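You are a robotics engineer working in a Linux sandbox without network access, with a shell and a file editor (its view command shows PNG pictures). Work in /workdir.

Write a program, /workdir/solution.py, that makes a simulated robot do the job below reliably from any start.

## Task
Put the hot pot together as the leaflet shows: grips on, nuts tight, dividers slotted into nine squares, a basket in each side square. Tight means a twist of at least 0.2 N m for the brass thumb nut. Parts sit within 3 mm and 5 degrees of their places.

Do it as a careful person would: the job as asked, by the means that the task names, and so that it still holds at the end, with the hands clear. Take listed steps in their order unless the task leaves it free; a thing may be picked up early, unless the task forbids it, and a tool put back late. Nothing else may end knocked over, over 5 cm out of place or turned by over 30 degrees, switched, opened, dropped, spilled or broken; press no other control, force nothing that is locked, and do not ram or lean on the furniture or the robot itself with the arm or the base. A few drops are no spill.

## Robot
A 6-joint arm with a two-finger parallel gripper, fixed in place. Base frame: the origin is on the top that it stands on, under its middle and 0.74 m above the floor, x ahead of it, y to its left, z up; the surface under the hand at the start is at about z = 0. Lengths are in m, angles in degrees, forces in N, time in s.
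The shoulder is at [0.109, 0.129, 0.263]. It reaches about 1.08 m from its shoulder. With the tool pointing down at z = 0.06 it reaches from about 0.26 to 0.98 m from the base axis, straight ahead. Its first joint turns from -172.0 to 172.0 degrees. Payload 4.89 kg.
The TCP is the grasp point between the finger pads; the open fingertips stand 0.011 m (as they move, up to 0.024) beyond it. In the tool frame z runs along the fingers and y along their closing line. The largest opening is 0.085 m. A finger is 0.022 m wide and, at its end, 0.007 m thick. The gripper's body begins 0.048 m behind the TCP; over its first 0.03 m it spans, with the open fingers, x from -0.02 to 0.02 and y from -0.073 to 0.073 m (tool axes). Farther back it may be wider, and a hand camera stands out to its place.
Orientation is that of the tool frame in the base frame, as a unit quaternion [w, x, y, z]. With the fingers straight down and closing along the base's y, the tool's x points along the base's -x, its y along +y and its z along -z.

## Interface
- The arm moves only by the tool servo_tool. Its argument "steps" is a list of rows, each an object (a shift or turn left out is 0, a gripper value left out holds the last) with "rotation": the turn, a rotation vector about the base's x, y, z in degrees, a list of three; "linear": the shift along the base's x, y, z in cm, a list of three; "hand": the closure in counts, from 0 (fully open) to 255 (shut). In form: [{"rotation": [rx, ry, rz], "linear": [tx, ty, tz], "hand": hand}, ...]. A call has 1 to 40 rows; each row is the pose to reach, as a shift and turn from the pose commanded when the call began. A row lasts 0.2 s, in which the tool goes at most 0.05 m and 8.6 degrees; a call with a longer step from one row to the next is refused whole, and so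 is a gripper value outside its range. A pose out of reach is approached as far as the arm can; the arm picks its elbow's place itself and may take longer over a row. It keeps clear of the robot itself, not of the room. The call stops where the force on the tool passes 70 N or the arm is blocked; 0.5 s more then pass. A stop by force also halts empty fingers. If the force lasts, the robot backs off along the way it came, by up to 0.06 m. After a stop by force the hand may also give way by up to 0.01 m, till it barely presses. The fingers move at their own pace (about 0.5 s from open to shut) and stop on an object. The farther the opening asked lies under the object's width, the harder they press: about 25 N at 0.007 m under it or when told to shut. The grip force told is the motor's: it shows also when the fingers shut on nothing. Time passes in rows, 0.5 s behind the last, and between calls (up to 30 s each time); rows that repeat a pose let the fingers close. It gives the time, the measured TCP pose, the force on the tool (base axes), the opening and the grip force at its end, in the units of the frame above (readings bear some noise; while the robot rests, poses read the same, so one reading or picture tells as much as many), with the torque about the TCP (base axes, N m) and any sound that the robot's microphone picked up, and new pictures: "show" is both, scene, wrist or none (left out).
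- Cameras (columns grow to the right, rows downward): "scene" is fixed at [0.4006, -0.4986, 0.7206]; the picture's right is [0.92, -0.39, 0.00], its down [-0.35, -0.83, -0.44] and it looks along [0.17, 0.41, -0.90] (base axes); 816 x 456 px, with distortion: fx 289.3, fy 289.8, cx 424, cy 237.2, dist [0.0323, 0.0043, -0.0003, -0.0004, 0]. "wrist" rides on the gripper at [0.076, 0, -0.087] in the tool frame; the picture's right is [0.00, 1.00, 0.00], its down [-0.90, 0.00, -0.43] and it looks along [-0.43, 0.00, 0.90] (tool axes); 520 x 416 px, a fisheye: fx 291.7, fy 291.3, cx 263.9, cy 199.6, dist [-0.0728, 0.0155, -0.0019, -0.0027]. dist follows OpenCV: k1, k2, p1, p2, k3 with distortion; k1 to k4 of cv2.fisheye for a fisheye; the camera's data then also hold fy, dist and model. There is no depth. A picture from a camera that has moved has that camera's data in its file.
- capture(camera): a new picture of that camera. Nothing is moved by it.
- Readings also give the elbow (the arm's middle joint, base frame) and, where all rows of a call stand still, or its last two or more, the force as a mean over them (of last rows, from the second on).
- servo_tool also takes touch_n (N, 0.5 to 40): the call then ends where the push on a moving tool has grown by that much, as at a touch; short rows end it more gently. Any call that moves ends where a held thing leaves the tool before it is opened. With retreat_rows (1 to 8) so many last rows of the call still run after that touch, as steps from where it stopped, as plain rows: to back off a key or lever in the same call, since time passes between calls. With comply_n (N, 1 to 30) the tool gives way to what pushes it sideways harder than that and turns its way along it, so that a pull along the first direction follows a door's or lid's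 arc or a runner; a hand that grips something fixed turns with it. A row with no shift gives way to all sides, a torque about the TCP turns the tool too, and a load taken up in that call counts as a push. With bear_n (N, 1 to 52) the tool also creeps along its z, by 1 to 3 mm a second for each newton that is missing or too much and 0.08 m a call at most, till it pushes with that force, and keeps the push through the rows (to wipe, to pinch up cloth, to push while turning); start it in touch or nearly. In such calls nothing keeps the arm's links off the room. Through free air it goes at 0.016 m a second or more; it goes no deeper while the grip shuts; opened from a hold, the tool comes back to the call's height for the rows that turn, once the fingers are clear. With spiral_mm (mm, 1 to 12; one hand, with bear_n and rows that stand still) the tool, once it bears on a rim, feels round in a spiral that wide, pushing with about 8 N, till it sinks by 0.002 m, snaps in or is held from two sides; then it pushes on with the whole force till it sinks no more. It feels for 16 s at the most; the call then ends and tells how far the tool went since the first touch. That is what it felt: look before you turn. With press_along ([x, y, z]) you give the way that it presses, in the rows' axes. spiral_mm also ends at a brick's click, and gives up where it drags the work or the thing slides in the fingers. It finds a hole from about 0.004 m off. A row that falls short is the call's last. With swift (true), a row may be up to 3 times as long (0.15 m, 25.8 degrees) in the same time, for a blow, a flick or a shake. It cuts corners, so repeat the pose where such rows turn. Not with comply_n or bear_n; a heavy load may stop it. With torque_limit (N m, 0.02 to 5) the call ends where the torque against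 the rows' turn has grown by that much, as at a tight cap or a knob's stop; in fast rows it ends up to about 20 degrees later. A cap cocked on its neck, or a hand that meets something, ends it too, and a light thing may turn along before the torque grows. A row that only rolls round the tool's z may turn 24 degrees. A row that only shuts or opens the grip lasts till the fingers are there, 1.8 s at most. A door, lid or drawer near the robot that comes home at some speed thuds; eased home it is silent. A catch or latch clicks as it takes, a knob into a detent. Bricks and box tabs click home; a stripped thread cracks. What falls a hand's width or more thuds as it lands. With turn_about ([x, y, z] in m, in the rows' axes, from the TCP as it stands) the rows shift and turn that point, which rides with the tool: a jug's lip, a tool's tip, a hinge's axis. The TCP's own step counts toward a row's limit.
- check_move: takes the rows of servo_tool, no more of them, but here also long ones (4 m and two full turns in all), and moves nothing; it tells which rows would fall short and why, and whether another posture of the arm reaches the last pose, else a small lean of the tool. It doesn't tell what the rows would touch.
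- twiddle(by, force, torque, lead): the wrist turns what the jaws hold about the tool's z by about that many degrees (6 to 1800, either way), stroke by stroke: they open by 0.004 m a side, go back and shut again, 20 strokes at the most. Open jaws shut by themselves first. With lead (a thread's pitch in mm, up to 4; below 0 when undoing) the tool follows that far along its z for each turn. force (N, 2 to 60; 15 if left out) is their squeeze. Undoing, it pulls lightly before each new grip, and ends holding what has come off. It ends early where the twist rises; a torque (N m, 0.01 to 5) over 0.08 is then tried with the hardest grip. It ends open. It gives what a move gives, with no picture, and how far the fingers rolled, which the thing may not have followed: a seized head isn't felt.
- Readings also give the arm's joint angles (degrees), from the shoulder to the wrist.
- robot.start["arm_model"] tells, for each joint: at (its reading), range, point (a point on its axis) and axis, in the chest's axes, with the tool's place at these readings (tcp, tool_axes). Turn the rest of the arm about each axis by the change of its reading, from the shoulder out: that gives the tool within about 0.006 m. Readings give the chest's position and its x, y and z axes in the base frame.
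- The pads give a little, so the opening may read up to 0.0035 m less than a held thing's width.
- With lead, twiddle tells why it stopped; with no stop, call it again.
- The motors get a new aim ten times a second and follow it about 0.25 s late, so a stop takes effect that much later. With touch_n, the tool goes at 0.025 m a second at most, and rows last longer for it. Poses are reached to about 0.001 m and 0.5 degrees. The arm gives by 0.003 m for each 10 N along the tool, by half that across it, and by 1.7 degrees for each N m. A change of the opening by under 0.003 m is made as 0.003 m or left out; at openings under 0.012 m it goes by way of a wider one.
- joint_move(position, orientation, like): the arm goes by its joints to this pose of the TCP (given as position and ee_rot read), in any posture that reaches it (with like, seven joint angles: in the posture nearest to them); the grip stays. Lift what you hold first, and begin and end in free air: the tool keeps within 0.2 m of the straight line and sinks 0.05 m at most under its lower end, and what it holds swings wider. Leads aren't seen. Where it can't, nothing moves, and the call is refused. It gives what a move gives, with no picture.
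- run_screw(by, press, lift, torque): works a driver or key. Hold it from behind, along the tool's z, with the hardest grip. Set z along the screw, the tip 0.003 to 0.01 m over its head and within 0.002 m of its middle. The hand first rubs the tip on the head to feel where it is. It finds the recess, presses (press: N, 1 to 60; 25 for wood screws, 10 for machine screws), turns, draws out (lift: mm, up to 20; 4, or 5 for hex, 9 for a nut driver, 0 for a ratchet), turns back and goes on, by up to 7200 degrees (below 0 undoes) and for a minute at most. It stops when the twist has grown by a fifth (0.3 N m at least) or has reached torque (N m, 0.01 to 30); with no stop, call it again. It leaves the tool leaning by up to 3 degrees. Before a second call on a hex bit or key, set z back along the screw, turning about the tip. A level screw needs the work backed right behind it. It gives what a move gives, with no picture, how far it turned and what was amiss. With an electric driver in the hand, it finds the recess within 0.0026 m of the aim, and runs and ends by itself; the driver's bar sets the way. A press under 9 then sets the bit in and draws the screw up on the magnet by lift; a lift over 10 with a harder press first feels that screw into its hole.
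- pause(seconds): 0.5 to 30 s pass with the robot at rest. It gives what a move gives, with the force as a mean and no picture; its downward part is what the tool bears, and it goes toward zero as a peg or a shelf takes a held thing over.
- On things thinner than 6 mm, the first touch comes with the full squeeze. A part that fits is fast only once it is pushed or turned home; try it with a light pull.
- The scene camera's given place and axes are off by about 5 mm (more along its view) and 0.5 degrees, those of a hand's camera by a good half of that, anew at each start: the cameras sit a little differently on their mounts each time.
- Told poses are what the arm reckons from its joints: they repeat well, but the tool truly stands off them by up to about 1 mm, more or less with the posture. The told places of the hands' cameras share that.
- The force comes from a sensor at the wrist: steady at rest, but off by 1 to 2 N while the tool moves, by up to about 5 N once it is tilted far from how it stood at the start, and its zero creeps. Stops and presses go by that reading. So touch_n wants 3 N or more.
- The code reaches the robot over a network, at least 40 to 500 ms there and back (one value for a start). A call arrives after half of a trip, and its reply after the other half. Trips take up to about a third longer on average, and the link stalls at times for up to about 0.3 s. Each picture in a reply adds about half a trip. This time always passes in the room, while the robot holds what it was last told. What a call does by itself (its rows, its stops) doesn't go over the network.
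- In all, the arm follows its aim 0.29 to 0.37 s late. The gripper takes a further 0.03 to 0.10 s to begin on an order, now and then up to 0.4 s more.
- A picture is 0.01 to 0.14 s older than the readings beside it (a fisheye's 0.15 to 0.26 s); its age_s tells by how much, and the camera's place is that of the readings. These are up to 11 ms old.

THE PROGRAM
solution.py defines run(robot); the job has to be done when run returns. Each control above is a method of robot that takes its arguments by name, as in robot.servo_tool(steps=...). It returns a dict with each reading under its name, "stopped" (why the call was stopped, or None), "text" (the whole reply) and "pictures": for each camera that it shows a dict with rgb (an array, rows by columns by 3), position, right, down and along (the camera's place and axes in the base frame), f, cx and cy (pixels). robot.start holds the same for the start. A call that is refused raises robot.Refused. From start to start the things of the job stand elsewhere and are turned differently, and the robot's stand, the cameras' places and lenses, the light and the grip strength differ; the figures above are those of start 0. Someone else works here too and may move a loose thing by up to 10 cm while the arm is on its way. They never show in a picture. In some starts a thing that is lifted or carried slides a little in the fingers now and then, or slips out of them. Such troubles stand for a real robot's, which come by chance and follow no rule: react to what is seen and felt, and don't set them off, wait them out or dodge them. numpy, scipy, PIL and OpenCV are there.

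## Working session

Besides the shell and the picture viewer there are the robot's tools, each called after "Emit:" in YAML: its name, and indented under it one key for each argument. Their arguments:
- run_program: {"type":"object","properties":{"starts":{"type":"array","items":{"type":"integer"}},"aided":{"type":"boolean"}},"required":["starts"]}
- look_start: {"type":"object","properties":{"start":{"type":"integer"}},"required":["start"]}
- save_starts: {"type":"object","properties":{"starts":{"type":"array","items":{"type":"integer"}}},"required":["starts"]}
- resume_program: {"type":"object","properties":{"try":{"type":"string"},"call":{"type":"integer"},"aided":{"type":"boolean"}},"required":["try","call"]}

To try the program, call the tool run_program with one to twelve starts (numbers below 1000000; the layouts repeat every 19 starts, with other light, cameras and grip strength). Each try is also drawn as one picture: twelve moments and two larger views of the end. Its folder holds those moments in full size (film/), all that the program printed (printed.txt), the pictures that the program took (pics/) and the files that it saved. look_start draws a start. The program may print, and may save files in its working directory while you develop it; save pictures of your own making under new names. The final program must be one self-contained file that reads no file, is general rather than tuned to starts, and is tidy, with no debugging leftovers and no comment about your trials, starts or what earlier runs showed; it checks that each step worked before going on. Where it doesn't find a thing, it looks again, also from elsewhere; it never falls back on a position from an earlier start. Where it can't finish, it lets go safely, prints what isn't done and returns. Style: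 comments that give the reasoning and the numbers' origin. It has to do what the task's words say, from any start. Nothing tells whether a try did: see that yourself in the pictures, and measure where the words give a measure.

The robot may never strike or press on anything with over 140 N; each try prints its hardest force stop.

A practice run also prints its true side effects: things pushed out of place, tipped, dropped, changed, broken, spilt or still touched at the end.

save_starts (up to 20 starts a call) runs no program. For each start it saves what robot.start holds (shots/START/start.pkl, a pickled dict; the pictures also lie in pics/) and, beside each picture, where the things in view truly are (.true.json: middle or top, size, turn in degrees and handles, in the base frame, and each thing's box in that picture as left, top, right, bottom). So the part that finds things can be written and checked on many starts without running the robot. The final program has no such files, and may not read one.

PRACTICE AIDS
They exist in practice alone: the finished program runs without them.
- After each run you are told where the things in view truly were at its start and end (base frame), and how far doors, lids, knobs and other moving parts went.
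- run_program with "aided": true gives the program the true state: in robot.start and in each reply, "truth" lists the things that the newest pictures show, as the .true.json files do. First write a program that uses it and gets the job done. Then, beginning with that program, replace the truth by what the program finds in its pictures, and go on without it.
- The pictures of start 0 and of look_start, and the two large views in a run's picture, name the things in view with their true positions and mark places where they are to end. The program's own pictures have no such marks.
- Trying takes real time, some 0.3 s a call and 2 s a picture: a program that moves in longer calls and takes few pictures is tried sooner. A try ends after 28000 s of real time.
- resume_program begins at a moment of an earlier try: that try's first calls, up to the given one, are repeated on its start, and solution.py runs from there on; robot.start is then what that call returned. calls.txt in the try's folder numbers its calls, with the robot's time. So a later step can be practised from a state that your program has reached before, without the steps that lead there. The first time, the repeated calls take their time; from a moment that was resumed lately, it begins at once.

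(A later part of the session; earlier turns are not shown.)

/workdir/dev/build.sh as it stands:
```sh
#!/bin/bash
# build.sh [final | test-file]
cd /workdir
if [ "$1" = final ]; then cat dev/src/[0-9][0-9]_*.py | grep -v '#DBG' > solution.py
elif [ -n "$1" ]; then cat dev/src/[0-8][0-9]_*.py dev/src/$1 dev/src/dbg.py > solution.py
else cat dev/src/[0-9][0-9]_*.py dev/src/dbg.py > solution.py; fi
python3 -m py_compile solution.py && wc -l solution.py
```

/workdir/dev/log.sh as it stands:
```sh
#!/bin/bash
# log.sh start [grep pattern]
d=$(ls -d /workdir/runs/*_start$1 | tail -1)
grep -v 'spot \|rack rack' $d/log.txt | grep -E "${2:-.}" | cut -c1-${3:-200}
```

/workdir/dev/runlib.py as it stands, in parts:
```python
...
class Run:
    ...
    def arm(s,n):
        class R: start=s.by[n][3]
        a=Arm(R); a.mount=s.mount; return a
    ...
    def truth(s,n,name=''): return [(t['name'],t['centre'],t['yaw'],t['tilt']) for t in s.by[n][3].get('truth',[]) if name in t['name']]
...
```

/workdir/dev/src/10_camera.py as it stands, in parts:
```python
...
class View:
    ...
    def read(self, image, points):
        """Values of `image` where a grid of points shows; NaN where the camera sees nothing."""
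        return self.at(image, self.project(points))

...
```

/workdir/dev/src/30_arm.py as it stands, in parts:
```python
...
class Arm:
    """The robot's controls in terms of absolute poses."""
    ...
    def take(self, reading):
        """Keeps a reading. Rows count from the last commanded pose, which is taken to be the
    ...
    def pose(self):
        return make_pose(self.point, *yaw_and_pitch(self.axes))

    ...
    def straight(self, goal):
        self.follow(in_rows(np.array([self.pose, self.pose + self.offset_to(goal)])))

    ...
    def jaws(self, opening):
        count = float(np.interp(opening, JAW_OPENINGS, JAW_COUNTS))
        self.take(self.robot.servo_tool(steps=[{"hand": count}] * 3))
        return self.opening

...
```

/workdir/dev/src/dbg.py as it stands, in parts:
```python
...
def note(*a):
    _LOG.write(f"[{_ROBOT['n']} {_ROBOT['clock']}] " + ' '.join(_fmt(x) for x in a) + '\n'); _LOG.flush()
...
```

```bash
cd /workdir; dev/log.sh 3 '' 330 | sed -n '18,200p' | grep -v STOP
```

```text
[65 142.2] pot pot with one grip[303.7,-490.4,0.1 yaw 87.17 tilt 0.0,0.0] 0.9426 [ 0.3633 -0.0334  0.0838]
[65 142.2] load grip [-0.1791  0.7805 -0.1044] -0.001006 0.9792
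[67 145.9] load grip [-0.2583  0.4553 -0.155 ] -0.001352 0.9655
[72 156.5] lowered [-0.0228  0.1769 -0.175 ] (-0.3 -0.2 1.2)
[74 159.6] == a nut
[79 168.4] hover nut[178.7,-880.5,-0.0 yaw -194.80 tilt 0.0,0.0] 0.7875 [-0.9723 -0.4257 -0.0003]
[85 179.6] grasp nut[178.7,-880.5,-0.0 yaw 0.00 tilt 0.0,0.0] 165 0 0.0253 [   0.18   -0.88    0.03 -195.17    0.11]
[86 180.7] load nut [-0.0265  0.5199 -0.0016] 0.0001376 0.95
[89 187.1] pot pot with two grips[303.2,-490.8,-0.0 yaw 87.11 tilt 0.0,-0.0] 0.9149 [-0.5019 -0.4267 -0.0318]
[89 187.1] load nut [-0.2455  0.5075 -0.0015] 7.473e-05 0.8
[91 190.5] load nut [ 0.0017  0.6728 -0.0015] 0.0001494 0.9
[96 198.5] lowered [0.11 0.42 5.6 ] (-0.1 0.3 -0.8)
[97 216.1] spiral [ 0.51  4.32 -2.3 ] (the tool went since the first touch: [0.0003, 0.0036, -0.0023])
[98 217.2] lowered [ 0.51  4.32 -2.3 ] (0 0.3 0.7)
[99 265.9] twiddle [   0.31   -0.34    0.1  -167.15    0.35] (fingers rolled: 720.0 strokes: 5)
[100 315.1] twiddle [   0.31   -0.34    0.1  -167.38    0.41] (fingers rolled: 720.0 strokes: 5)
[101 364.6] twiddle [   0.31   -0.34    0.1  -167.38    0.57] (fingers rolled: 720.0 strokes: 5)
[102 390.9] twiddle [   0.31   -0.34    0.1  -124.87   -0.58] (fingers rolled: 145.0 strokes: 3 stopped: the twist at the wrist rose to the torque asked for)
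[103 392.5] == a nut
[108 402.7] hover nut[359.0,-872.7,-0.0 yaw -196.43 tilt 0.0,0.0] 0.6875 [-0.7357  1.3108 -0.0016]
[114 414.1] grasp nut[359.0,-872.7,-0.0 yaw 0.00 tilt 0.0,0.0] 165 -15 0.0253 [   0.35   -0.87    0.03 -194.95  -15.18]
[115 415.1] load nut [-0.7452  0.6313 -0.1999] -0.0005364 0.6
[118 421.6] pot pot with two grips[299.4,-484.1,0.1 yaw 85.75 tilt 0.0,-0.0] 0.9375 [-3.85  6.75  0.06]
[118 421.6] load nut [0.1027 0.23   0.0259] -0.000257 0.875
[120 425.0] load nut [-3.22  0.61 -0.86] -1.693e-05 0.3333
[120 425.0] SLID
[120 425.0] load nut [-3.33  0.79 -0.67] -0.2201 0.3333
[125 433.4] lowered [0.0616 0.0487 0.1836] (-0.3 -0.1 0.9)
[134 449.2] grasp nut[288.6,-629.7,77.5 yaw -199.36 tilt 0.0,0.0] 0 0 0.0253 [   0.29   -0.63    0.11 -199.45    0.15]
[135 497.1] twiddle [   0.29   -0.63    0.11 -199.7     0.64] (fingers rolled: 720.0 strokes: 5)
[136 545.8] twiddle [   0.29   -0.63    0.1  -199.93    0.76] (fingers rolled: 720.0 strokes: 5)
[137 594.3] twiddle [   0.29   -0.63    0.1  -199.81   -0.05] (fingers rolled: 720.0 strokes: 5)
[138 663.6] twiddle [   0.29   -0.63    0.1  -151.4    -0.47] (fingers rolled: 524.0 strokes: 8)
[139 729.6] twiddle [   0.28   -0.63    0.1  -124.2    -0.67] (fingers rolled: 318.0 strokes: 8)
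[140 789.3] twiddle [   0.28   -0.63    0.1  -106.01   -0.6 ] (fingers rolled: 398.0 strokes: 8)
[140 789.3] TROUBLE the nut does not come tight
[143 794.0] pot pot with two grips[297.9,-485.2,0.0 yaw 84.39 tilt 0.0,0.0] 1 [-1.4864 -1.1356  0.0171]
[143 794.0] load nut [-9.67  0.86 -0.  ] -8.085e-05 0.1286
[143 794.0] SLID
[143 794.0] load nut [-8.71  2.34 -0.7 ] -1.542 0.1268
[145 797.5] load nut [ 6.34 -0.1   0.  ] -0.0001327 0.2838
[145 797.5] SLID
[145 797.5] load nut [ 0.5485  0.0862 -0.2018] 0.7302 0.06579
[150 806.3] lowered [-0.07  0.22 -3.5 ] (1.1 -0.6 0.8)
[151 872.6] twiddle [   0.28   -0.63    0.1  -108.81    0.35] (fingers rolled: 720.0 strokes: 8)
[152 905.4] twiddle [  0.28  -0.63   0.1  -82.3    0.47] (fingers rolled: 121.0 strokes: 5 stopped: the twist at the wrist rose to the torque asked for)
[153 907.0] == a divider
[156 913.2] divider divider[275.6,-211.9,10.0 yaw -183.00 tilt 0.0,0.0] 0.6894 -0.04846
[156 913.2] divider divider[277.3,-172.0,10.0 yaw -183.00 tilt 0.0,0.0] 0.6221 0.6619
[156 913.2] divider divider[279.6,-131.9,10.0 yaw -182.50 tilt 0.0,0.0] 0.4871 0.5818
[156 913.2] divider divider[251.8,-250.6,10.0 yaw -183.00 tilt 0.0,0.0] 0.5 -0.04566
[159 923.6] hover 0.125 0.8936
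[165 934.7] grasp divider[279.6,-131.9,10.0 yaw -182.50 tilt 0.0,0.0] 180 -20 0.0019 [  0.28  -0.13   0.07  -2.75 -19.8 ]
[168 941.6] pot pot with two grips[298.0,-485.1,0.0 yaw 84.49 tilt -0.0,-0.0] 1 [0.1044 0.0457 0.0419]
[168 941.6] load 1.125 0.8374
[170 944.6] load 1.125 0.8916
[175 958.9] lowered [-0.6547 -0.5457  0.2088] (1.1 -0.4 0.6)
[177 962.0] == a divider
[180 967.4] divider divider[273.8,-251.8,10.0 yaw -183.00 tilt 0.0,0.0] 0.7961 -0.02003
[180 967.4] divider divider[275.8,-211.8,10.0 yaw -183.00 tilt 0.0,0.0] 0.4419 0.03274
[180 967.4] divider divider[277.8,-171.8,10.0 yaw -183.00 tilt 0.0,0.0] 0.5658 0.664
[183 977.4] hover 0.625 0.9273
[189 988.5] grasp divider[277.8,-171.8,10.0 yaw -183.00 tilt 0.0,0.0] 180 -20 0.0019 [  0.28  -0.17   0.07  -3.09 -19.82]
[192 995.7] pot pot with two grips[298.1,-485.2,0.1 yaw 84.49 tilt -0.0,-0.0] 1 [ 0.09   -0.0137  0.0835]
[192 995.7] load 1.375 0.8351
[194 998.7] load 1.125 0.7696
[199 1013.1] lowered [-0.2194  0.0366  0.0183] (0 0.2 0.8)
[201 1016.1] == a divider
[204 1021.5] divider divider[276.6,-211.2,10.0 yaw -182.50 tilt 0.0,0.0] 0.6471 0.006138
[204 1021.5] divider divider[291.6,-252.4,10.0 yaw -183.00 tilt 0.0,0.0] 0.5 -0.0119
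[207 1031.8] hover 18.13 0.8855
[210 1036.6] divider divider[275.3,-211.2,10.0 yaw -183.00 tilt 0.0,0.0] 0.7528 0.04154
[210 1036.6] divider divider[273.6,-251.9,10.0 yaw -182.50 tilt 0.0,0.0] 0.7691 0.07267
[213 1044.7] hover -0.125 0.8328
[219 1055.8] grasp divider[275.3,-211.2,10.0 yaw -183.00 tilt 0.0,0.0] 180 -20 0.0019 [  0.28  -0.21   0.07  -2.99 -20.16]
[222 1061.6] pot pot with two grips[297.7,-485.2,0.0 yaw 84.28 tilt 0.0,-0.0] 0.9934 [-0.3964 -0.0841  0.0116]
[222 1061.6] load 0.875 0.8904
[224 1064.7] load 0.875 0.9632
[229 1079.2] lowered [ 0.7279  0.0664 -0.0148] (0.5 0.4 1.4)
[231 1082.3] == a divider
[234 1088.0] divider divider[273.1,-251.1,10.0 yaw -183.00 tilt 0.0,0.0] 0.7716 -0.01305
[237 1096.6] hover -0.375 0.9216
[243 1107.7] grasp divider[273.1,-251.1,10.0 yaw -183.00 tilt 0.0,0.0] 180 -20 0.0019 [  0.28  -0.25   0.07  -3.39 -20.51]
[246 1113.3] pot pot with two grips[297.8,-485.2,-0.1 yaw 84.29 tilt -0.0,-0.0] 0.9934 [ 0.0986  0.0662 -0.0812]
[246 1113.3] load -0.125 0.7386
[248 1116.2] load -0.125 0.963
[253 1130.6] lowered [ 0.2725 -0.9356  0.0603] (0.9 0.2 0.7)
[255 1133.5] == a basket
[260 1142.9] hover basket[59.4,-720.8,0.0 yaw -30.03 tilt 0.0,-0.0] 0.8641 [-0.3361 -0.7764  0.02  ]
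[266 1154.1] grasp basket[59.4,-720.8,0.0 yaw 0.00 tilt 0.0,0.0] 330 0 0.0157 [  0.06  -0.72   0.1  -30.13   0.1 ]
[267 1155.1] load basket [-0.3289  0.5854 -0.0023] 0.0004312 0.9091
[270 1161.2] pot pot with two grips[297.8,-485.3,0.0 yaw 84.24 tilt -0.0,-0.0] 0.9635 [ 0.0001 -0.1705  0.0174]
[270 1161.2] load basket [-0.114   0.0994 -0.001 ] 0.001099 0.2537
[270 1161.2] SLID
[270 1161.2] load basket [ 0.0275  0.1302 -0.334 ] -0.03807 0.2576
[272 1164.4] load basket [-0.1639  0.4233  0.    ] 1.499e-05 0.2462
[272 1164.4] SLID
[272 1164.4] load basket [0.4438 0.3825 0.0777] 0.4005 0.2576
[277 1178.8] lowered [-0.0445 -0.9104 -0.0965] (0.6 -0.9 1.5)
[279 1181.8] == a basket
[286 1195.1] hover basket[224.7,-769.4,0.0 yaw -29.99 tilt 0.0,0.0] 0.8864 [-1.0449  0.606   0.0455]
[292 1206.4] grasp basket[224.7,-769.4,0.0 yaw 0.00 tilt 0.0,0.0] 330 0 0.0157 [  0.22  -0.77   0.1  -30.13  -0.25]
[293 1207.5] load basket [ 0.3368  0.6185 -0.0007] -0.001215 0.9375
[296 1213.3] pot pot with two grips[297.8,-485.2,0.0 yaw 84.32 tilt 0.0,-0.0] 0.9529 [-0.0148  0.103   0.0367]
[296 1213.3] load basket [-0.434   0.1722 -0.001 ] 0.001109 0.1719
[296 1213.3] SLID
[296 1213.3] load basket [ 0.4915  0.473  -0.1696] 0.5043 0.1846
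[298 1216.5] load basket [-0.3367  0.4121 -0.0012] 0.00126 0.3175
[298 1216.5] SLID
[298 1216.5] load basket [-0.0076  0.3662 -0.7803] 0.001812 0.3333
[303 1231.0] lowered [ 0.4516 -0.2788 -0.499 ] (0.1 -1 1)
[305 1234.1] == a basket
[310 1243.2] hover basket[402.9,-711.6,0.0 yaw -14.99 tilt 0.0,0.0] 0.8864 [-0.8364  0.4572  0.0399]
[316 1254.4] grasp basket[402.9,-711.6,0.0 yaw 0.00 tilt 0.0,0.0] 345 0 0.016 [  0.4   -0.71   0.11 -15.06  -0.14]
[317 1255.4] load basket [0.3063 0.0073 0.0005] -0.002356 0.9545
[320 1261.1] pot pot with two grips[297.8,-485.2,-0.0 yaw 84.36 tilt -0.0,-0.0] 0.968 [ 0.0476  0.0665 -0.0432]
[320 1261.1] load basket [0.117  0.9249 0.0003] -0.0002097 0.1471
[320 1261.1] SLID
[320 1261.1] load basket [0.1207 0.8131 0.1552] 0.07871 0.1642
[322 1264.3] load basket [-0.1079  0.4134 -0.0007] 0.0006994 0.1912
[322 1264.3] SLID
[322 1264.3] load basket [ 0.1601  0.5088 -0.2468] 0.06409 0.1912
[327 1278.7] lowered [ 0.3062  0.1432 -0.1971] (1.3 -1 1.9)
[329 1281.8] == a basket
[334 1291.8] hover basket[470.2,-878.1,0.1 yaw 74.96 tilt -0.0,-0.0] 0.7851 [ 0.5374 -0.0309  0.0734]
[339 1301.5] grasp basket[470.2,-878.1,0.0 yaw 0.00 tilt 0.0,0.0] 75 -30 0.0157 [  0.47  -0.87   0.1   75.01 -29.94]
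[340 1302.5] load basket [0.4965 0.1885 0.2862] -0.001195 0.7714
[343 1309.4] pot pot with two grips[297.8,-485.3,-0.0 yaw 84.13 tilt 0.0,0.0] 1 [-0.017  -0.101  -0.0051]
[343 1309.4] load basket [-0.7967  0.4831 -0.4598] -0.0006339 0.2
[343 1309.4] SLID
[343 1309.4] load basket [-5.89  1.08 -2.41] -3.632 0.55
[345 1312.8] load basket [0.0235 0.9089 0.016 ] -0.0008601 0.4
[350 1327.3] lowered [-0.1626 -0.5165 -0.0964] (1.2 -0.2 1.5)
[354 1333.7] pot pot with two grips[297.5,-485.2,-0.0 yaw 84.08 tilt -0.0,0.0] 1 [-0.2718  0.0345 -0.0005]
[354 1333.7] cpu 36.61
```

View /workdir/runs/016_start3/film.png

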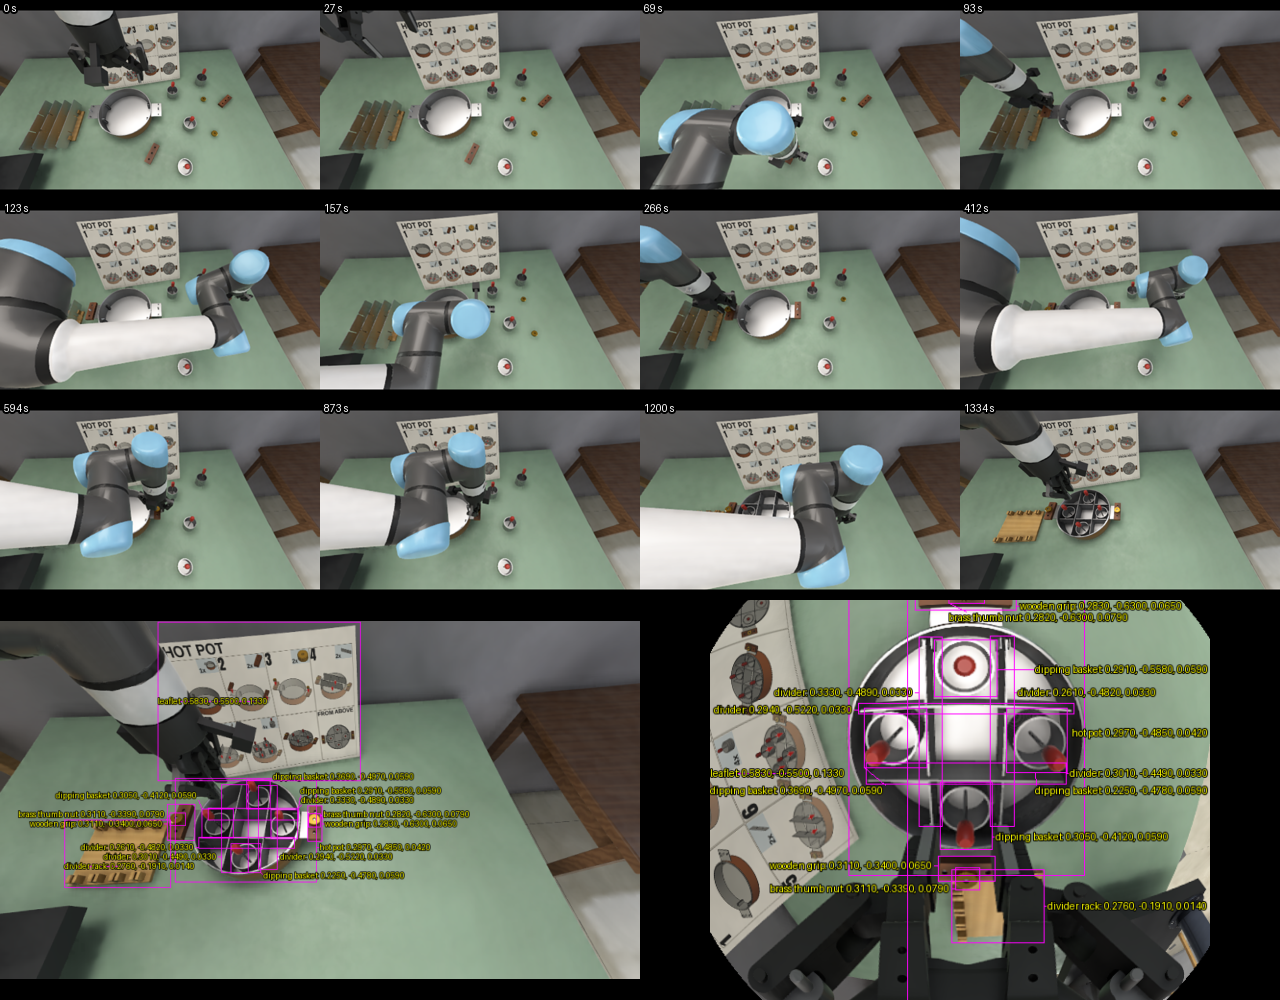

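```bash
cd /workdir; python3 - <<'E'
exec(open('/workdir/dev/runlib.py').read())
r=Run('3')
for n in [96,97,98,99,100,101,102,125,126,133,134,135,136,137,138,139,140,143,150,151,152,153]:
    c=r.by[n]; d=c[3]; print(n,c[1],d['position'],d['ft_force'],d['ft_torque'],d['opening'],d['joint angles'][-1],[t[1:] for t in r.truth(n,'nut')][:2])
print(r.by[138][3]['text']); print(r.by[97][3]['text'])
for run in ('3','0'):
  r=Run(run); A=[];b=[]
  for n in r.png:
    a=r.arm(n); d=r.by[n][3]
    if d['grip_force']>15 and d['opening']>0.001:
        t=min(d['truth'],key=lambda t:np.linalg.norm(np.array(t['centre'])-a.point) if 'pot' not in t['name'] else 9)
        e=np.array(t['centre'])-a.point; y=a.axes[:,1]
        if np.linalg.norm(e)<0.07: A.append([1,y[0],y[1]]); b.append(e@y*1e3)
  A=np.array(A);b=np.array(b); x=np.linalg.lstsq(A,b,rcond=None)[0]; print(run,len(b),x,np.std(b-A@x),np.sqrt(np.diag(np.linalg.inv(A.T@A)))*0.35)
E
dev/log.sh 0 | tail -22
```

```text
96 servo_tool [0.311, -0.344, 0.1114] [-0.1, 0.3, -0.8] [0.08, -0.05, -0.02] 0.0253 95.5 [([0.31, -0.344, 0.09], 60.0, 0), ([0.358, -0.872, 0.007], 176.0, 0)]
97 servo_tool [0.3114, -0.3401, 0.1035] [-5.1, -1.2, 8.6] [-0.11, 0.03, -0.03] 0.0253 94.9 [([0.31, -0.34, 0.085], 58.0, 0), ([0.358, -0.872, 0.007], 176.0, 0)]
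98 servo_tool [0.3114, -0.3401, 0.1035] [0.0, 0.3, 0.7] [-0.02, 0.04, -0.05] 0.0253 95.2 [([0.31, -0.34, 0.085], 58.0, 0), ([0.358, -0.872, 0.007], 176.0, 0)]
99 twiddle [0.3097, -0.341, 0.1007] [0.1, 0.0, 0.2] [0.03, 0.0, -0.01] 0.0384 95.0 [([0.309, -0.341, 0.083], 58.0, 0), ([0.358, -0.872, 0.007], 176.0, 0)]
100 twiddle [0.3091, -0.3409, 0.0977] [-0.3, -0.2, 0.3] [0.04, -0.03, -0.02] 0.0381 95.2 [([0.308, -0.341, 0.081], 57.0, 0), ([0.358, -0.872, 0.007], 176.0, 0)]
101 twiddle [0.3077, -0.3393, 0.0975] [-0.1, -0.5, 1.0] [0.06, -0.01, -0.01] 0.0384 95.2 [([0.308, -0.339, 0.079], 61.0, 0), ([0.358, -0.872, 0.007], 176.0, 0)]
102 twiddle [0.3083, -0.34, 0.0964] [0.2, 0.2, 0.2] [-0.03, 0.01, -0.02] 0.0384 52.6 [([0.309, -0.338, 0.079], 42.0, 0), ([0.358, -0.872, 0.007], 176.0, 0)]
125 servo_tool [0.2842, -0.6277, 0.1084] [-0.3, -0.1, 0.9] [0.11, 0.01, 0.01] 0.0253 113.1 [([0.309, -0.338, 0.079], 42.0, 0), ([0.288, -0.629, 0.085], 173.0, 0)]
126 servo_tool [0.2842, -0.6277, 0.1084] [0.0, -0.6, 0.9] [0.09, 0.07, 0.01] 0.0355 113.1 [([0.309, -0.338, 0.079], 42.0, 0), ([0.288, -0.629, 0.085], 173.0, 0)]
133 servo_tool [0.289, -0.6292, 0.1067] [-0.5, -0.5, 1.4] [0.07, -0.07, 0.0] 0.0355 117.9 [([0.309, -0.338, 0.079], 42.0, 0), ([0.288, -0.629, 0.085], 173.0, 0)]
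134 servo_tool [0.2881, -0.6291, 0.1068] [1.1, -0.6, 1.1] [0.1, -0.09, -0.02] 0.0253 117.8 [([0.309, -0.338, 0.079], 42.0, 0), ([0.288, -0.629, 0.085], 173.0, 0)]
135 twiddle [0.2881, -0.6287, 0.1051] [-0.1, -1.0, 0.6] [0.13, 0.0, 0.0] 0.0384 118.4 [([0.309, -0.338, 0.079], 42.0, 0), ([0.288, -0.629, 0.083], 174.0, 0)]
136 twiddle [0.2868, -0.6296, 0.1027] [0.3, -0.4, 1.0] [0.06, 0.06, -0.01] 0.0384 118.3 [([0.31, -0.338, 0.079], 42.0, 0), ([0.287, -0.63, 0.081], 175.0, 0)]
137 twiddle [0.2863, -0.6301, 0.1009] [0.4, 0.0, 0.7] [0.0, 0.09, -0.02] 0.0384 117.8 [([0.31, -0.339, 0.079], 42.0, 0), ([0.286, -0.63, 0.079], 175.0, 0)]
138 twiddle [0.2857, -0.6295, 0.0987] [-0.1, 0.0, 0.1] [0.0, 0.0, 0.02] 0.0384 69.4 [([0.311, -0.339, 0.079], 42.0, 0), ([0.285, -0.63, 0.079], 165.0, 0)]
139 twiddle [0.2845, -0.6297, 0.0961] [0.1, -0.4, 0.0] [0.05, 0.04, 0.01] 0.0381 42.1 [([0.311, -0.338, 0.079], 41.0, 0), ([0.284, -0.629, 0.079], 162.0, 0)]
140 twiddle [0.2825, -0.6294, 0.0961] [-0.3, -0.7, -0.3] [0.12, -0.03, -0.02] 0.0381 23.8 [([0.311, -0.339, 0.079], 41.0, 0), ([0.282, -0.63, 0.079], 149.0, 0)]
143 servo_tool [0.2968, -0.4922, 0.2242] [0.4, -1.4, 0.1] [0.22, 0.06, -0.02] 0.0381 30.7 [([0.311, -0.339, 0.079], 41.0, 0), ([0.282, -0.63, 0.079], 149.0, 0)]
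150 servo_tool [0.2832, -0.6301, 0.1033] [1.1, -0.6, 0.8] [0.08, 0.17, -0.01] 0.0381 28.6 [([0.311, -0.339, 0.079], 41.0, 0), ([0.282, -0.63, 0.079], 149.0, 0)]
151 twiddle [0.2828, -0.63, 0.1012] [0.4, -0.8, 0.5] [0.15, 0.07, -0.01] 0.0384 26.8 [([0.311, -0.339, 0.079], 41.0, 0), ([0.283, -0.63, 0.079], 148.0, 0)]
152 twiddle [0.2825, -0.6294, 0.1006] [0.9, -0.4, 0.2] [0.08, 0.16, -0.01] 0.0387 0.2 [([0.311, -0.339, 0.079], 41.0, 0), ([0.282, -0.63, 0.079], 148.0, 0)]
153 servo_tool [0.2824, -0.6293, 0.1804] [0.9, -0.3, 0.0] [0.08, 0.14, -0.02] 0.0387 0.2 [([0.311, -0.339, 0.079], 41.0, 0), ([0.282, -0.63, 0.079], 148.0, 0)]
clock: 663.6
position: [0.2857, -0.6295, 0.0987]
ee_rot: [-0.005, 0.969, 0.247, 0.003]
ft_force: [-0.1, 0.0, 0.1]
mean force: [-0.1, 0.04, 0.2]
ft_torque: [0.0, 0.0, 0.02]
opening: 0.0384
grip_force: 0.1
joint angles: [-81.9, 37.9, 0.0, 92.9, 130.2, 89.7, 69.4]
elbow: [0.104, -0.2582, 0.598]
chest position: [-0.0002, 0.0001, 0.2628]
chest axes: [[1.0, 0.0, 0.0], [0.0, 1.0, 0.0], [0.0, 0.0, 1.0]]
fingers rolled: 524.0
strokes: 8
clock: 216.1
position: [0.3114, -0.3401, 0.1035]
ee_rot: [0.0, 0.993, 0.117, -0.003]
ft_force: [-5.1, -1.2, 8.6]
mean force: [-0.45, 0.66, 7.41]
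ft_torque: [-0.11, 0.03, -0.03]
opening: 0.0253
grip_force: 24.9
joint angles: [-71.8, 12.7, 0.0, 135.2, 147.9, 90.4, 94.9]
elbow: [0.096, -0.0862, 0.6779]
joints allow a turn about the tool's z of: [80.0, -270.0]
the tool went since the first touch: [0.0003, 0.0036, -0.0023]
chest position: [-0.0002, 0.0001, 0.2628]
chest axes: [[1.0, 0.0, 0.0001], [0.0, 1.0, -0.0001], [-0.0001, 0.0001, 1.0]]
3 32 [-0.0457  0.0387 -0.1226] 0.29121630556231887 [0.0623 0.1198 0.0765]
0 5 [0.06   0.4453 0.5093] 0.2459619711588639 [0.2119 0.1994 0.3665]
[12 29.9] pot 0.5626 0.742
[26 65.5] calib pot[579.0,-307.1,0.0 yaw 0.26 tilt -0.0,-0.0] 0.9709 [-0.5686  0.1291  0.8715] [-0.1002 -0.1324  0.4369] leaflet[555.0,-505.0,0.0 yaw -84.00 tilt 0.0,0.0]
[26 65.5] bias [-0.205  0.671  0.   ]
[26 65.5] == a grip
[31 81.9] hover grip[234.2,-521.7,-0.0 yaw 25.44 tilt -0.0,0.0] 0.9062 [ 1.1029  1.4267 -0.0319]
[35 91.2] grasp grip[234.2,-521.7,-0.0 yaw 25.44 tilt 0.0,0.0] 0 0 0.028 [ 0.23 -0.52  0.03 25.29 -0.09]
[36 92.5] load grip [-0.2441  0.0609 -0.007 ] -0.005438 0.978
[39 99.8] pot pot[579.3,-307.1,0.1 yaw 0.21 tilt -0.0,-0.0] 0.9286 [0.289  0.0271 0.0693]
[39 99.8] load grip [ 0.1027 -0.0573  0.0021] -0.0001055 0.9444
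[41 103.7] load grip [ 0.1519  0.1425 -0.0041] -0.001946 0.9333
[46 115.5]   STOP servo_tool stopped in row 20: touch (0.7252 -0.3064 0.0863) (0.8 0.6 0.2) 0.028
[46 115.5] lowered [ 0.066  -0.2146  0.2078] (0.8 0.6 0.2)
[48 119.1] == a grip
[53 131.2] hover grip[415.1,-48.0,-0.0 yaw -209.07 tilt 0.0,-0.0] 0.875 [ 0.0558  1.0814 -0.0483]
[59 143.9] grasp grip[415.1,-48.0,-0.0 yaw -209.07 tilt 0.0,0.0] 180 0 0.028 [  0.42  -0.05   0.03 -28.85   0.19]
[60 145.2] load grip [-0.2235 -0.0001  0.0019] 0.0003638 1
[63 152.3] pot pot with one grip[579.6,-307.2,0.1 yaw 0.29 tilt 0.0,-0.0] 0.9363 [ 0.2335 -0.1028  0.0509]
[63 152.3] load grip [-0.2138  0.1379  0.0014] -0.003461 0.9239
[64 154.4]   STOP servo_tool stopped in row 6: the held thing left the tool (0.4344 -0.3076 0.1438) (0.9 -0.2 -0.3) 0
[64 154.4]   SOUND (heard: thud)
[64 154.4] TROUBLE a move ended early: stopped in row 6: the held thing left the tool; the commanded pose is now the measured one
[65 155.7] cpu 9.8
```

```bash
cd /workdir; cat > dev/src/t3.py <<'E'
def run(robot):
    a = Arm(robot)
    def nut(r): return [(t['centre'], t['yaw']) for t in r['truth'] if 'nut' in t['name']][-1]
    p = a.pose; p[2] = 0.101; p[4] = 0; p[3] += 90; a.straight(p)
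    for k in range(3):
        a.jaws(0.0)
        r = a.take(robot.pause(seconds=0.5)); note('shut', r['ft_torque'], r['grip_force'], r['opening'], nut(r))
        for i in range(12):
            r = a.take(robot.servo_tool(steps=[{"rotation": [0, 0, -2.5]}] + [{"rotation": [0, 0, -5]}] * 3))
            note(i, a.pose[3], r['ft_torque'], r['ft_force'], r['opening'], nut(r), [t['yaw'] for t in r['truth'] if 'pot' in t['name']])
        a.jaws(0.036)
        p = a.pose; p[3] += 60; a.straight(p)
E
dev/build.sh t3.py
```

```text
1299 solution.py
```

Emit:
resume_program:
  try: "016_start3"
  call: 137
  aided: true

```text
start 3: the program ran to its end; ended at 671 s after 49 calls; force stops 0; side effects: none; picture: runs/017_start3/film.png
truly, at the start (base frame, m): hot pot middle [0.303, -0.489, 0.042], turned -93.0 degrees; divider middle [0.279, -0.131, 0.039], turned -3.0 degrees; divider middle [0.277, -0.171, 0.039], turned -3.0 degrees; divider middle [0.275, -0.211, 0.039], turned -3.0 degrees; divider middle [0.273, -0.251, 0.039], turned -3.0 degrees; dipping basket middle [0.47, -0.878, 0.055], turned -160.0 degrees; dipping basket middle [0.059, -0.72, 0.055], turned 114.0 degrees; dipping basket middle [0.402, -0.712, 0.055], turned 48.0 degrees; dipping basket middle [0.224, -0.769, 0.055], turned 94.0 degrees; wooden grip middle [0.12, -0.596, 0.007], turned 59.0 degrees; wooden grip middle [0.338, -0.981, 0.007], turned -143.0 degrees; brass thumb nut middle [0.178, -0.879, 0.007], turned 33.0 degrees; brass thumb nut middle [0.358, -0.872, 0.007], turned 176.0 degrees; leaflet middle [0.583, -0.55, 0.133], turned -83.0 degrees
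truly, at the end (base frame, m): hot pot middle [0.298, -0.484, 0.042], turned -95.0 degrees; divider middle [0.279, -0.131, 0.039], turned -3.0 degrees; divider middle [0.277, -0.171, 0.039], turned -3.0 degrees; divider middle [0.275, -0.211, 0.039], turned -3.0 degrees; divider middle [0.273, -0.251, 0.039], turned -3.0 degrees; dipping basket middle [0.47, -0.878, 0.055], turned -160.0 degrees; dipping basket middle [0.059, -0.72, 0.055], turned 114.0 degrees; dipping basket middle [0.402, -0.712, 0.055], turned 48.0 degrees; dipping basket middle [0.224, -0.769, 0.055], turned 94.0 degrees; wooden grip middle [0.286, -0.63, 0.065], turned -95.0 degrees; brass thumb nut middle [0.285, -0.63, 0.079], turned 165.0 degrees; leaflet middle [0.583, -0.55, 0.133], turned -83.0 degrees
```

```bash
cd /workdir; cut -c1-150 runs/017_start3/log.txt
```

```text
[3 600.6] shut (0.03 0.07 -0.03) 24.8 0.0253 ((0.286 -0.63 0.079) 175)
[4 602.1] 0 -114.7 (-0.02 -0.02 0.12) (0.1 -0.2 0.1) 0.0253 ((0.286 -0.63 0.079) 172) (-95)
[5 603.5] 1 -119.6 (-0.06 0.11 0.25) (1.2 -0.4 1.3) 0.0253 ((0.286 -0.63 0.079) 169) (-95)
[6 605.0] 2 -124.5 (0.06 0.16 0.14) (0.7 0.8 1.4) 0.0256 ((0.286 -0.63 0.079) 168) (-95)
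[7 606.4] 3 -129.7 (-0.1 0.05 0.17) (0.6 -0.4 1) 0.0259 ((0.286 -0.63 0.079) 168) (-95)
[8 607.9] 4 -134.8 (-0.02 -0.07 0.07) (-0.1 0 0.5) 0.0259 ((0.286 -0.63 0.079) 168) (-95)
[9 609.3] 5 -139.9 (-0.02 -0.14 0.04) (-0.5 -0.3 0.4) 0.0256 ((0.286 -0.63 0.079) 168) (-95)
[10 610.8] 6 -145 (-0.01 0.07 0.04) (0.3 -0.2 0.2) 0.0253 ((0.286 -0.63 0.079) 168) (-95)
[11 612.2] 7 -149.6 (0.06 0.1 0.15) (0.5 0.4 0.8) 0.0253 ((0.286 -0.63 0.079) 167) (-95)
[12 613.6] 8 -154.6 (0.13 0.01 0.16) (-0.3 0.4 1.6) 0.0256 ((0.286 -0.63 0.079) 167) (-95)
[13 615.1] 9 -159.6 (0.04 0.14 0.16) (1 -0.5 0.5) 0.0259 ((0.286 -0.63 0.079) 167) (-95)
[14 616.5] 10 -164.9 (-0.1 0.06 0.06) (0.7 -0.2 0.9) 0.0259 ((0.286 -0.63 0.079) 167) (-95)
[15 618.0] 11 -169.8 (-0.01 0.03 0.04) (0.3 -0.2 0.6) 0.0256 ((0.286 -0.63 0.079) 167) (-95)
[19 625.0] shut (0.01 -0.07 -0.01) 24.7 0.0256 ((0.286 -0.63 0.079) 167)
[20 626.4] 0 -114.9 (0.14 -0.06 -0.02) (-0.2 -0.8 1) 0.0253 ((0.286 -0.63 0.079) 167) (-95)
[21 627.8] 1 -119.7 (-0.05 0.06 0.13) (0.7 0.3 0) 0.0253 ((0.286 -0.63 0.079) 167) (-95)
[22 629.3] 2 -124.7 (0.04 0.11 0.24) (0.6 -0.4 0.1) 0.0256 ((0.286 -0.63 0.079) 167) (-95)
[23 630.7] 3 -129.6 (0.16 0.18 0.11) (0.7 -0.7 0.3) 0.0259 ((0.286 -0.63 0.079) 167) (-95)
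[24 632.2] 4 -134.9 (0.12 0.18 0.07) (0.9 -0.5 0.5) 0.0259 ((0.286 -0.63 0.079) 167) (-95)
[25 633.6] 5 -139.9 (-0.1 0.07 0.05) (0.9 0.1 0.5) 0.0256 ((0.286 -0.63 0.079) 167) (-95)
[26 635.1] 6 -145 (-0.02 0.18 -0.01) (0.9 0.4 0.9) 0.0256 ((0.286 -0.63 0.079) 167) (-95)
[27 636.5] 7 -149.7 (0.13 -0.01 0.17) (-0.2 -0.3 1.2) 0.0253 ((0.286 -0.63 0.079) 166) (-95)
[28 638.0] 8 -154.7 (0.02 0.04 0.18) (0.1 0 0.3) 0.0256 ((0.286 -0.63 0.079) 166) (-95)
[29 639.4] 9 -159.9 (0.08 0.07 0.13) (0.5 -0.4 0) 0.0259 ((0.286 -0.63 0.079) 166) (-95)
[30 640.9] 10 -164.9 (-0.01 0.11 0.14) (0.9 -0.7 0.1) 0.0259 ((0.286 -0.63 0.079) 166) (-95)
[31 642.3] 11 -169.8 (0 0.13 0.1) (1 0.2 0.4) 0.0256 ((0.286 -0.63 0.079) 166) (-95)
[35 649.3] shut (0.03 0.15 -0.08) 24.8 0.0256 ((0.286 -0.63 0.079) 166)
[36 650.7] 0 -115.1 (-0.08 0.04 0) (0.8 0.3 1.1) 0.0256 ((0.286 -0.63 0.079) 166) (-95)
[37 652.2] 1 -119.9 (0.1 0.07 0.13) (0 0.1 0.3) 0.0253 ((0.286 -0.63 0.079) 166) (-95)
[38 653.6] 2 -124.5 (-0.13 0.06 0.18) (0.5 0.7 0.3) 0.0256 ((0.286 -0.63 0.079) 166) (-95)
[39 655.1] 3 -129.4 (0.1 0.15 0.21) (1 -0.8 0.2) 0.0259 ((0.286 -0.63 0.079) 166) (-95)
[40 656.5] 4 -134.7 (0.04 0.15 0.13) (0.7 0.1 0.5) 0.0259 ((0.286 -0.63 0.079) 166) (-95)
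[41 658.0] 5 -140.1 (0.03 -0.01 0.09) (0 -0.6 0.7) 0.0259 ((0.286 -0.63 0.079) 166) (-95)
[42 659.4] 6 -145.2 (0.08 0.2 -0.05) (0.8 0 0.9) 0.0256 ((0.286 -0.63 0.079) 166) (-95)
[43 660.8] 7 -149.7 (0.07 -0.04 0.15) (-0.1 -0.2 0.8) 0.0253 ((0.286 -0.63 0.079) 166) (-95)
[44 662.3] 8 -154.5 (-0.13 -0.01 0.22) (0 0.7 0.8) 0.0256 ((0.286 -0.63 0.079) 165) (-95)
[45 663.7] 9 -159.7 (-0.11 0.07 0.13) (0.6 0.3 0.3) 0.0259 ((0.285 -0.63 0.079) 165) (-95)
[46 665.2] 10 -164.8 (0.15 0.07 0.1) (0.6 -0.8 0.3) 0.0259 ((0.285 -0.63 0.079) 165) (-95)
[47 666.6] 11 -169.8 (-0.08 -0.03 0.1) (0.1 -0.5 0.2) 0.0259 ((0.285 -0.63 0.079) 165) (-95)
[49 671.1] cpu 0.1753
```

```bash
cd /workdir; ls; ls dev dev/src; wc -l dev/src/*.py; cat dev/build.sh
```

```text
__pycache__
dev
pics
runs
shots
solution.py
start0
v
dev:
above.py
base.py
build.sh
cam.py
e1.py
e2.py
e3.py
e4.py
e5.py
e6.py
ed.py
fit1.npy
fit1.py
lay.py
lib.py
log.sh
rect1.py
rect2.py
rect3.py
runlib.py
sheet.py
src
t_cal.py
t_cls.py
t_col.py
t_div.py
t_fit.py
t_pot.py
t_shape.py
t_shape2.py
tools.py

dev/src:
00_head.py
05_parts.py
10_camera.py
20_world.py
30_arm.py
40_find.py
50_measure.py
60_cell.py
70_take.py
80_put.py
90_job.py
dbg.py
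t1.py
t2.py
t3.py
   69 dev/src/00_head.py
   39 dev/src/05_parts.py
   81 dev/src/10_camera.py
  122 dev/src/20_world.py
  154 dev/src/30_arm.py
  139 dev/src/40_find.py
  176 dev/src/50_measure.py
  155 dev/src/60_cell.py
  229 dev/src/70_take.py
   92 dev/src/80_put.py
   67 dev/src/90_job.py
   31 dev/src/dbg.py
   22 dev/src/t1.py
   11 dev/src/t2.py
   12 dev/src/t3.py
 1399 total
#!/bin/bash
# build.sh [final | test-file]
cd /workdir
if [ "$1" = final ]; then cat dev/src/[0-9][0-9]_*.py | grep -v '#DBG' > solution.py
elif [ -n "$1" ]; then cat dev/src/[0-8][0-9]_*.py dev/src/$1 dev/src/dbg.py > solution.py
else cat dev/src/[0-9][0-9]_*.py dev/src/dbg.py > solution.py; fi
python3 -m py_compile solution.py && wc -l solution.py
```

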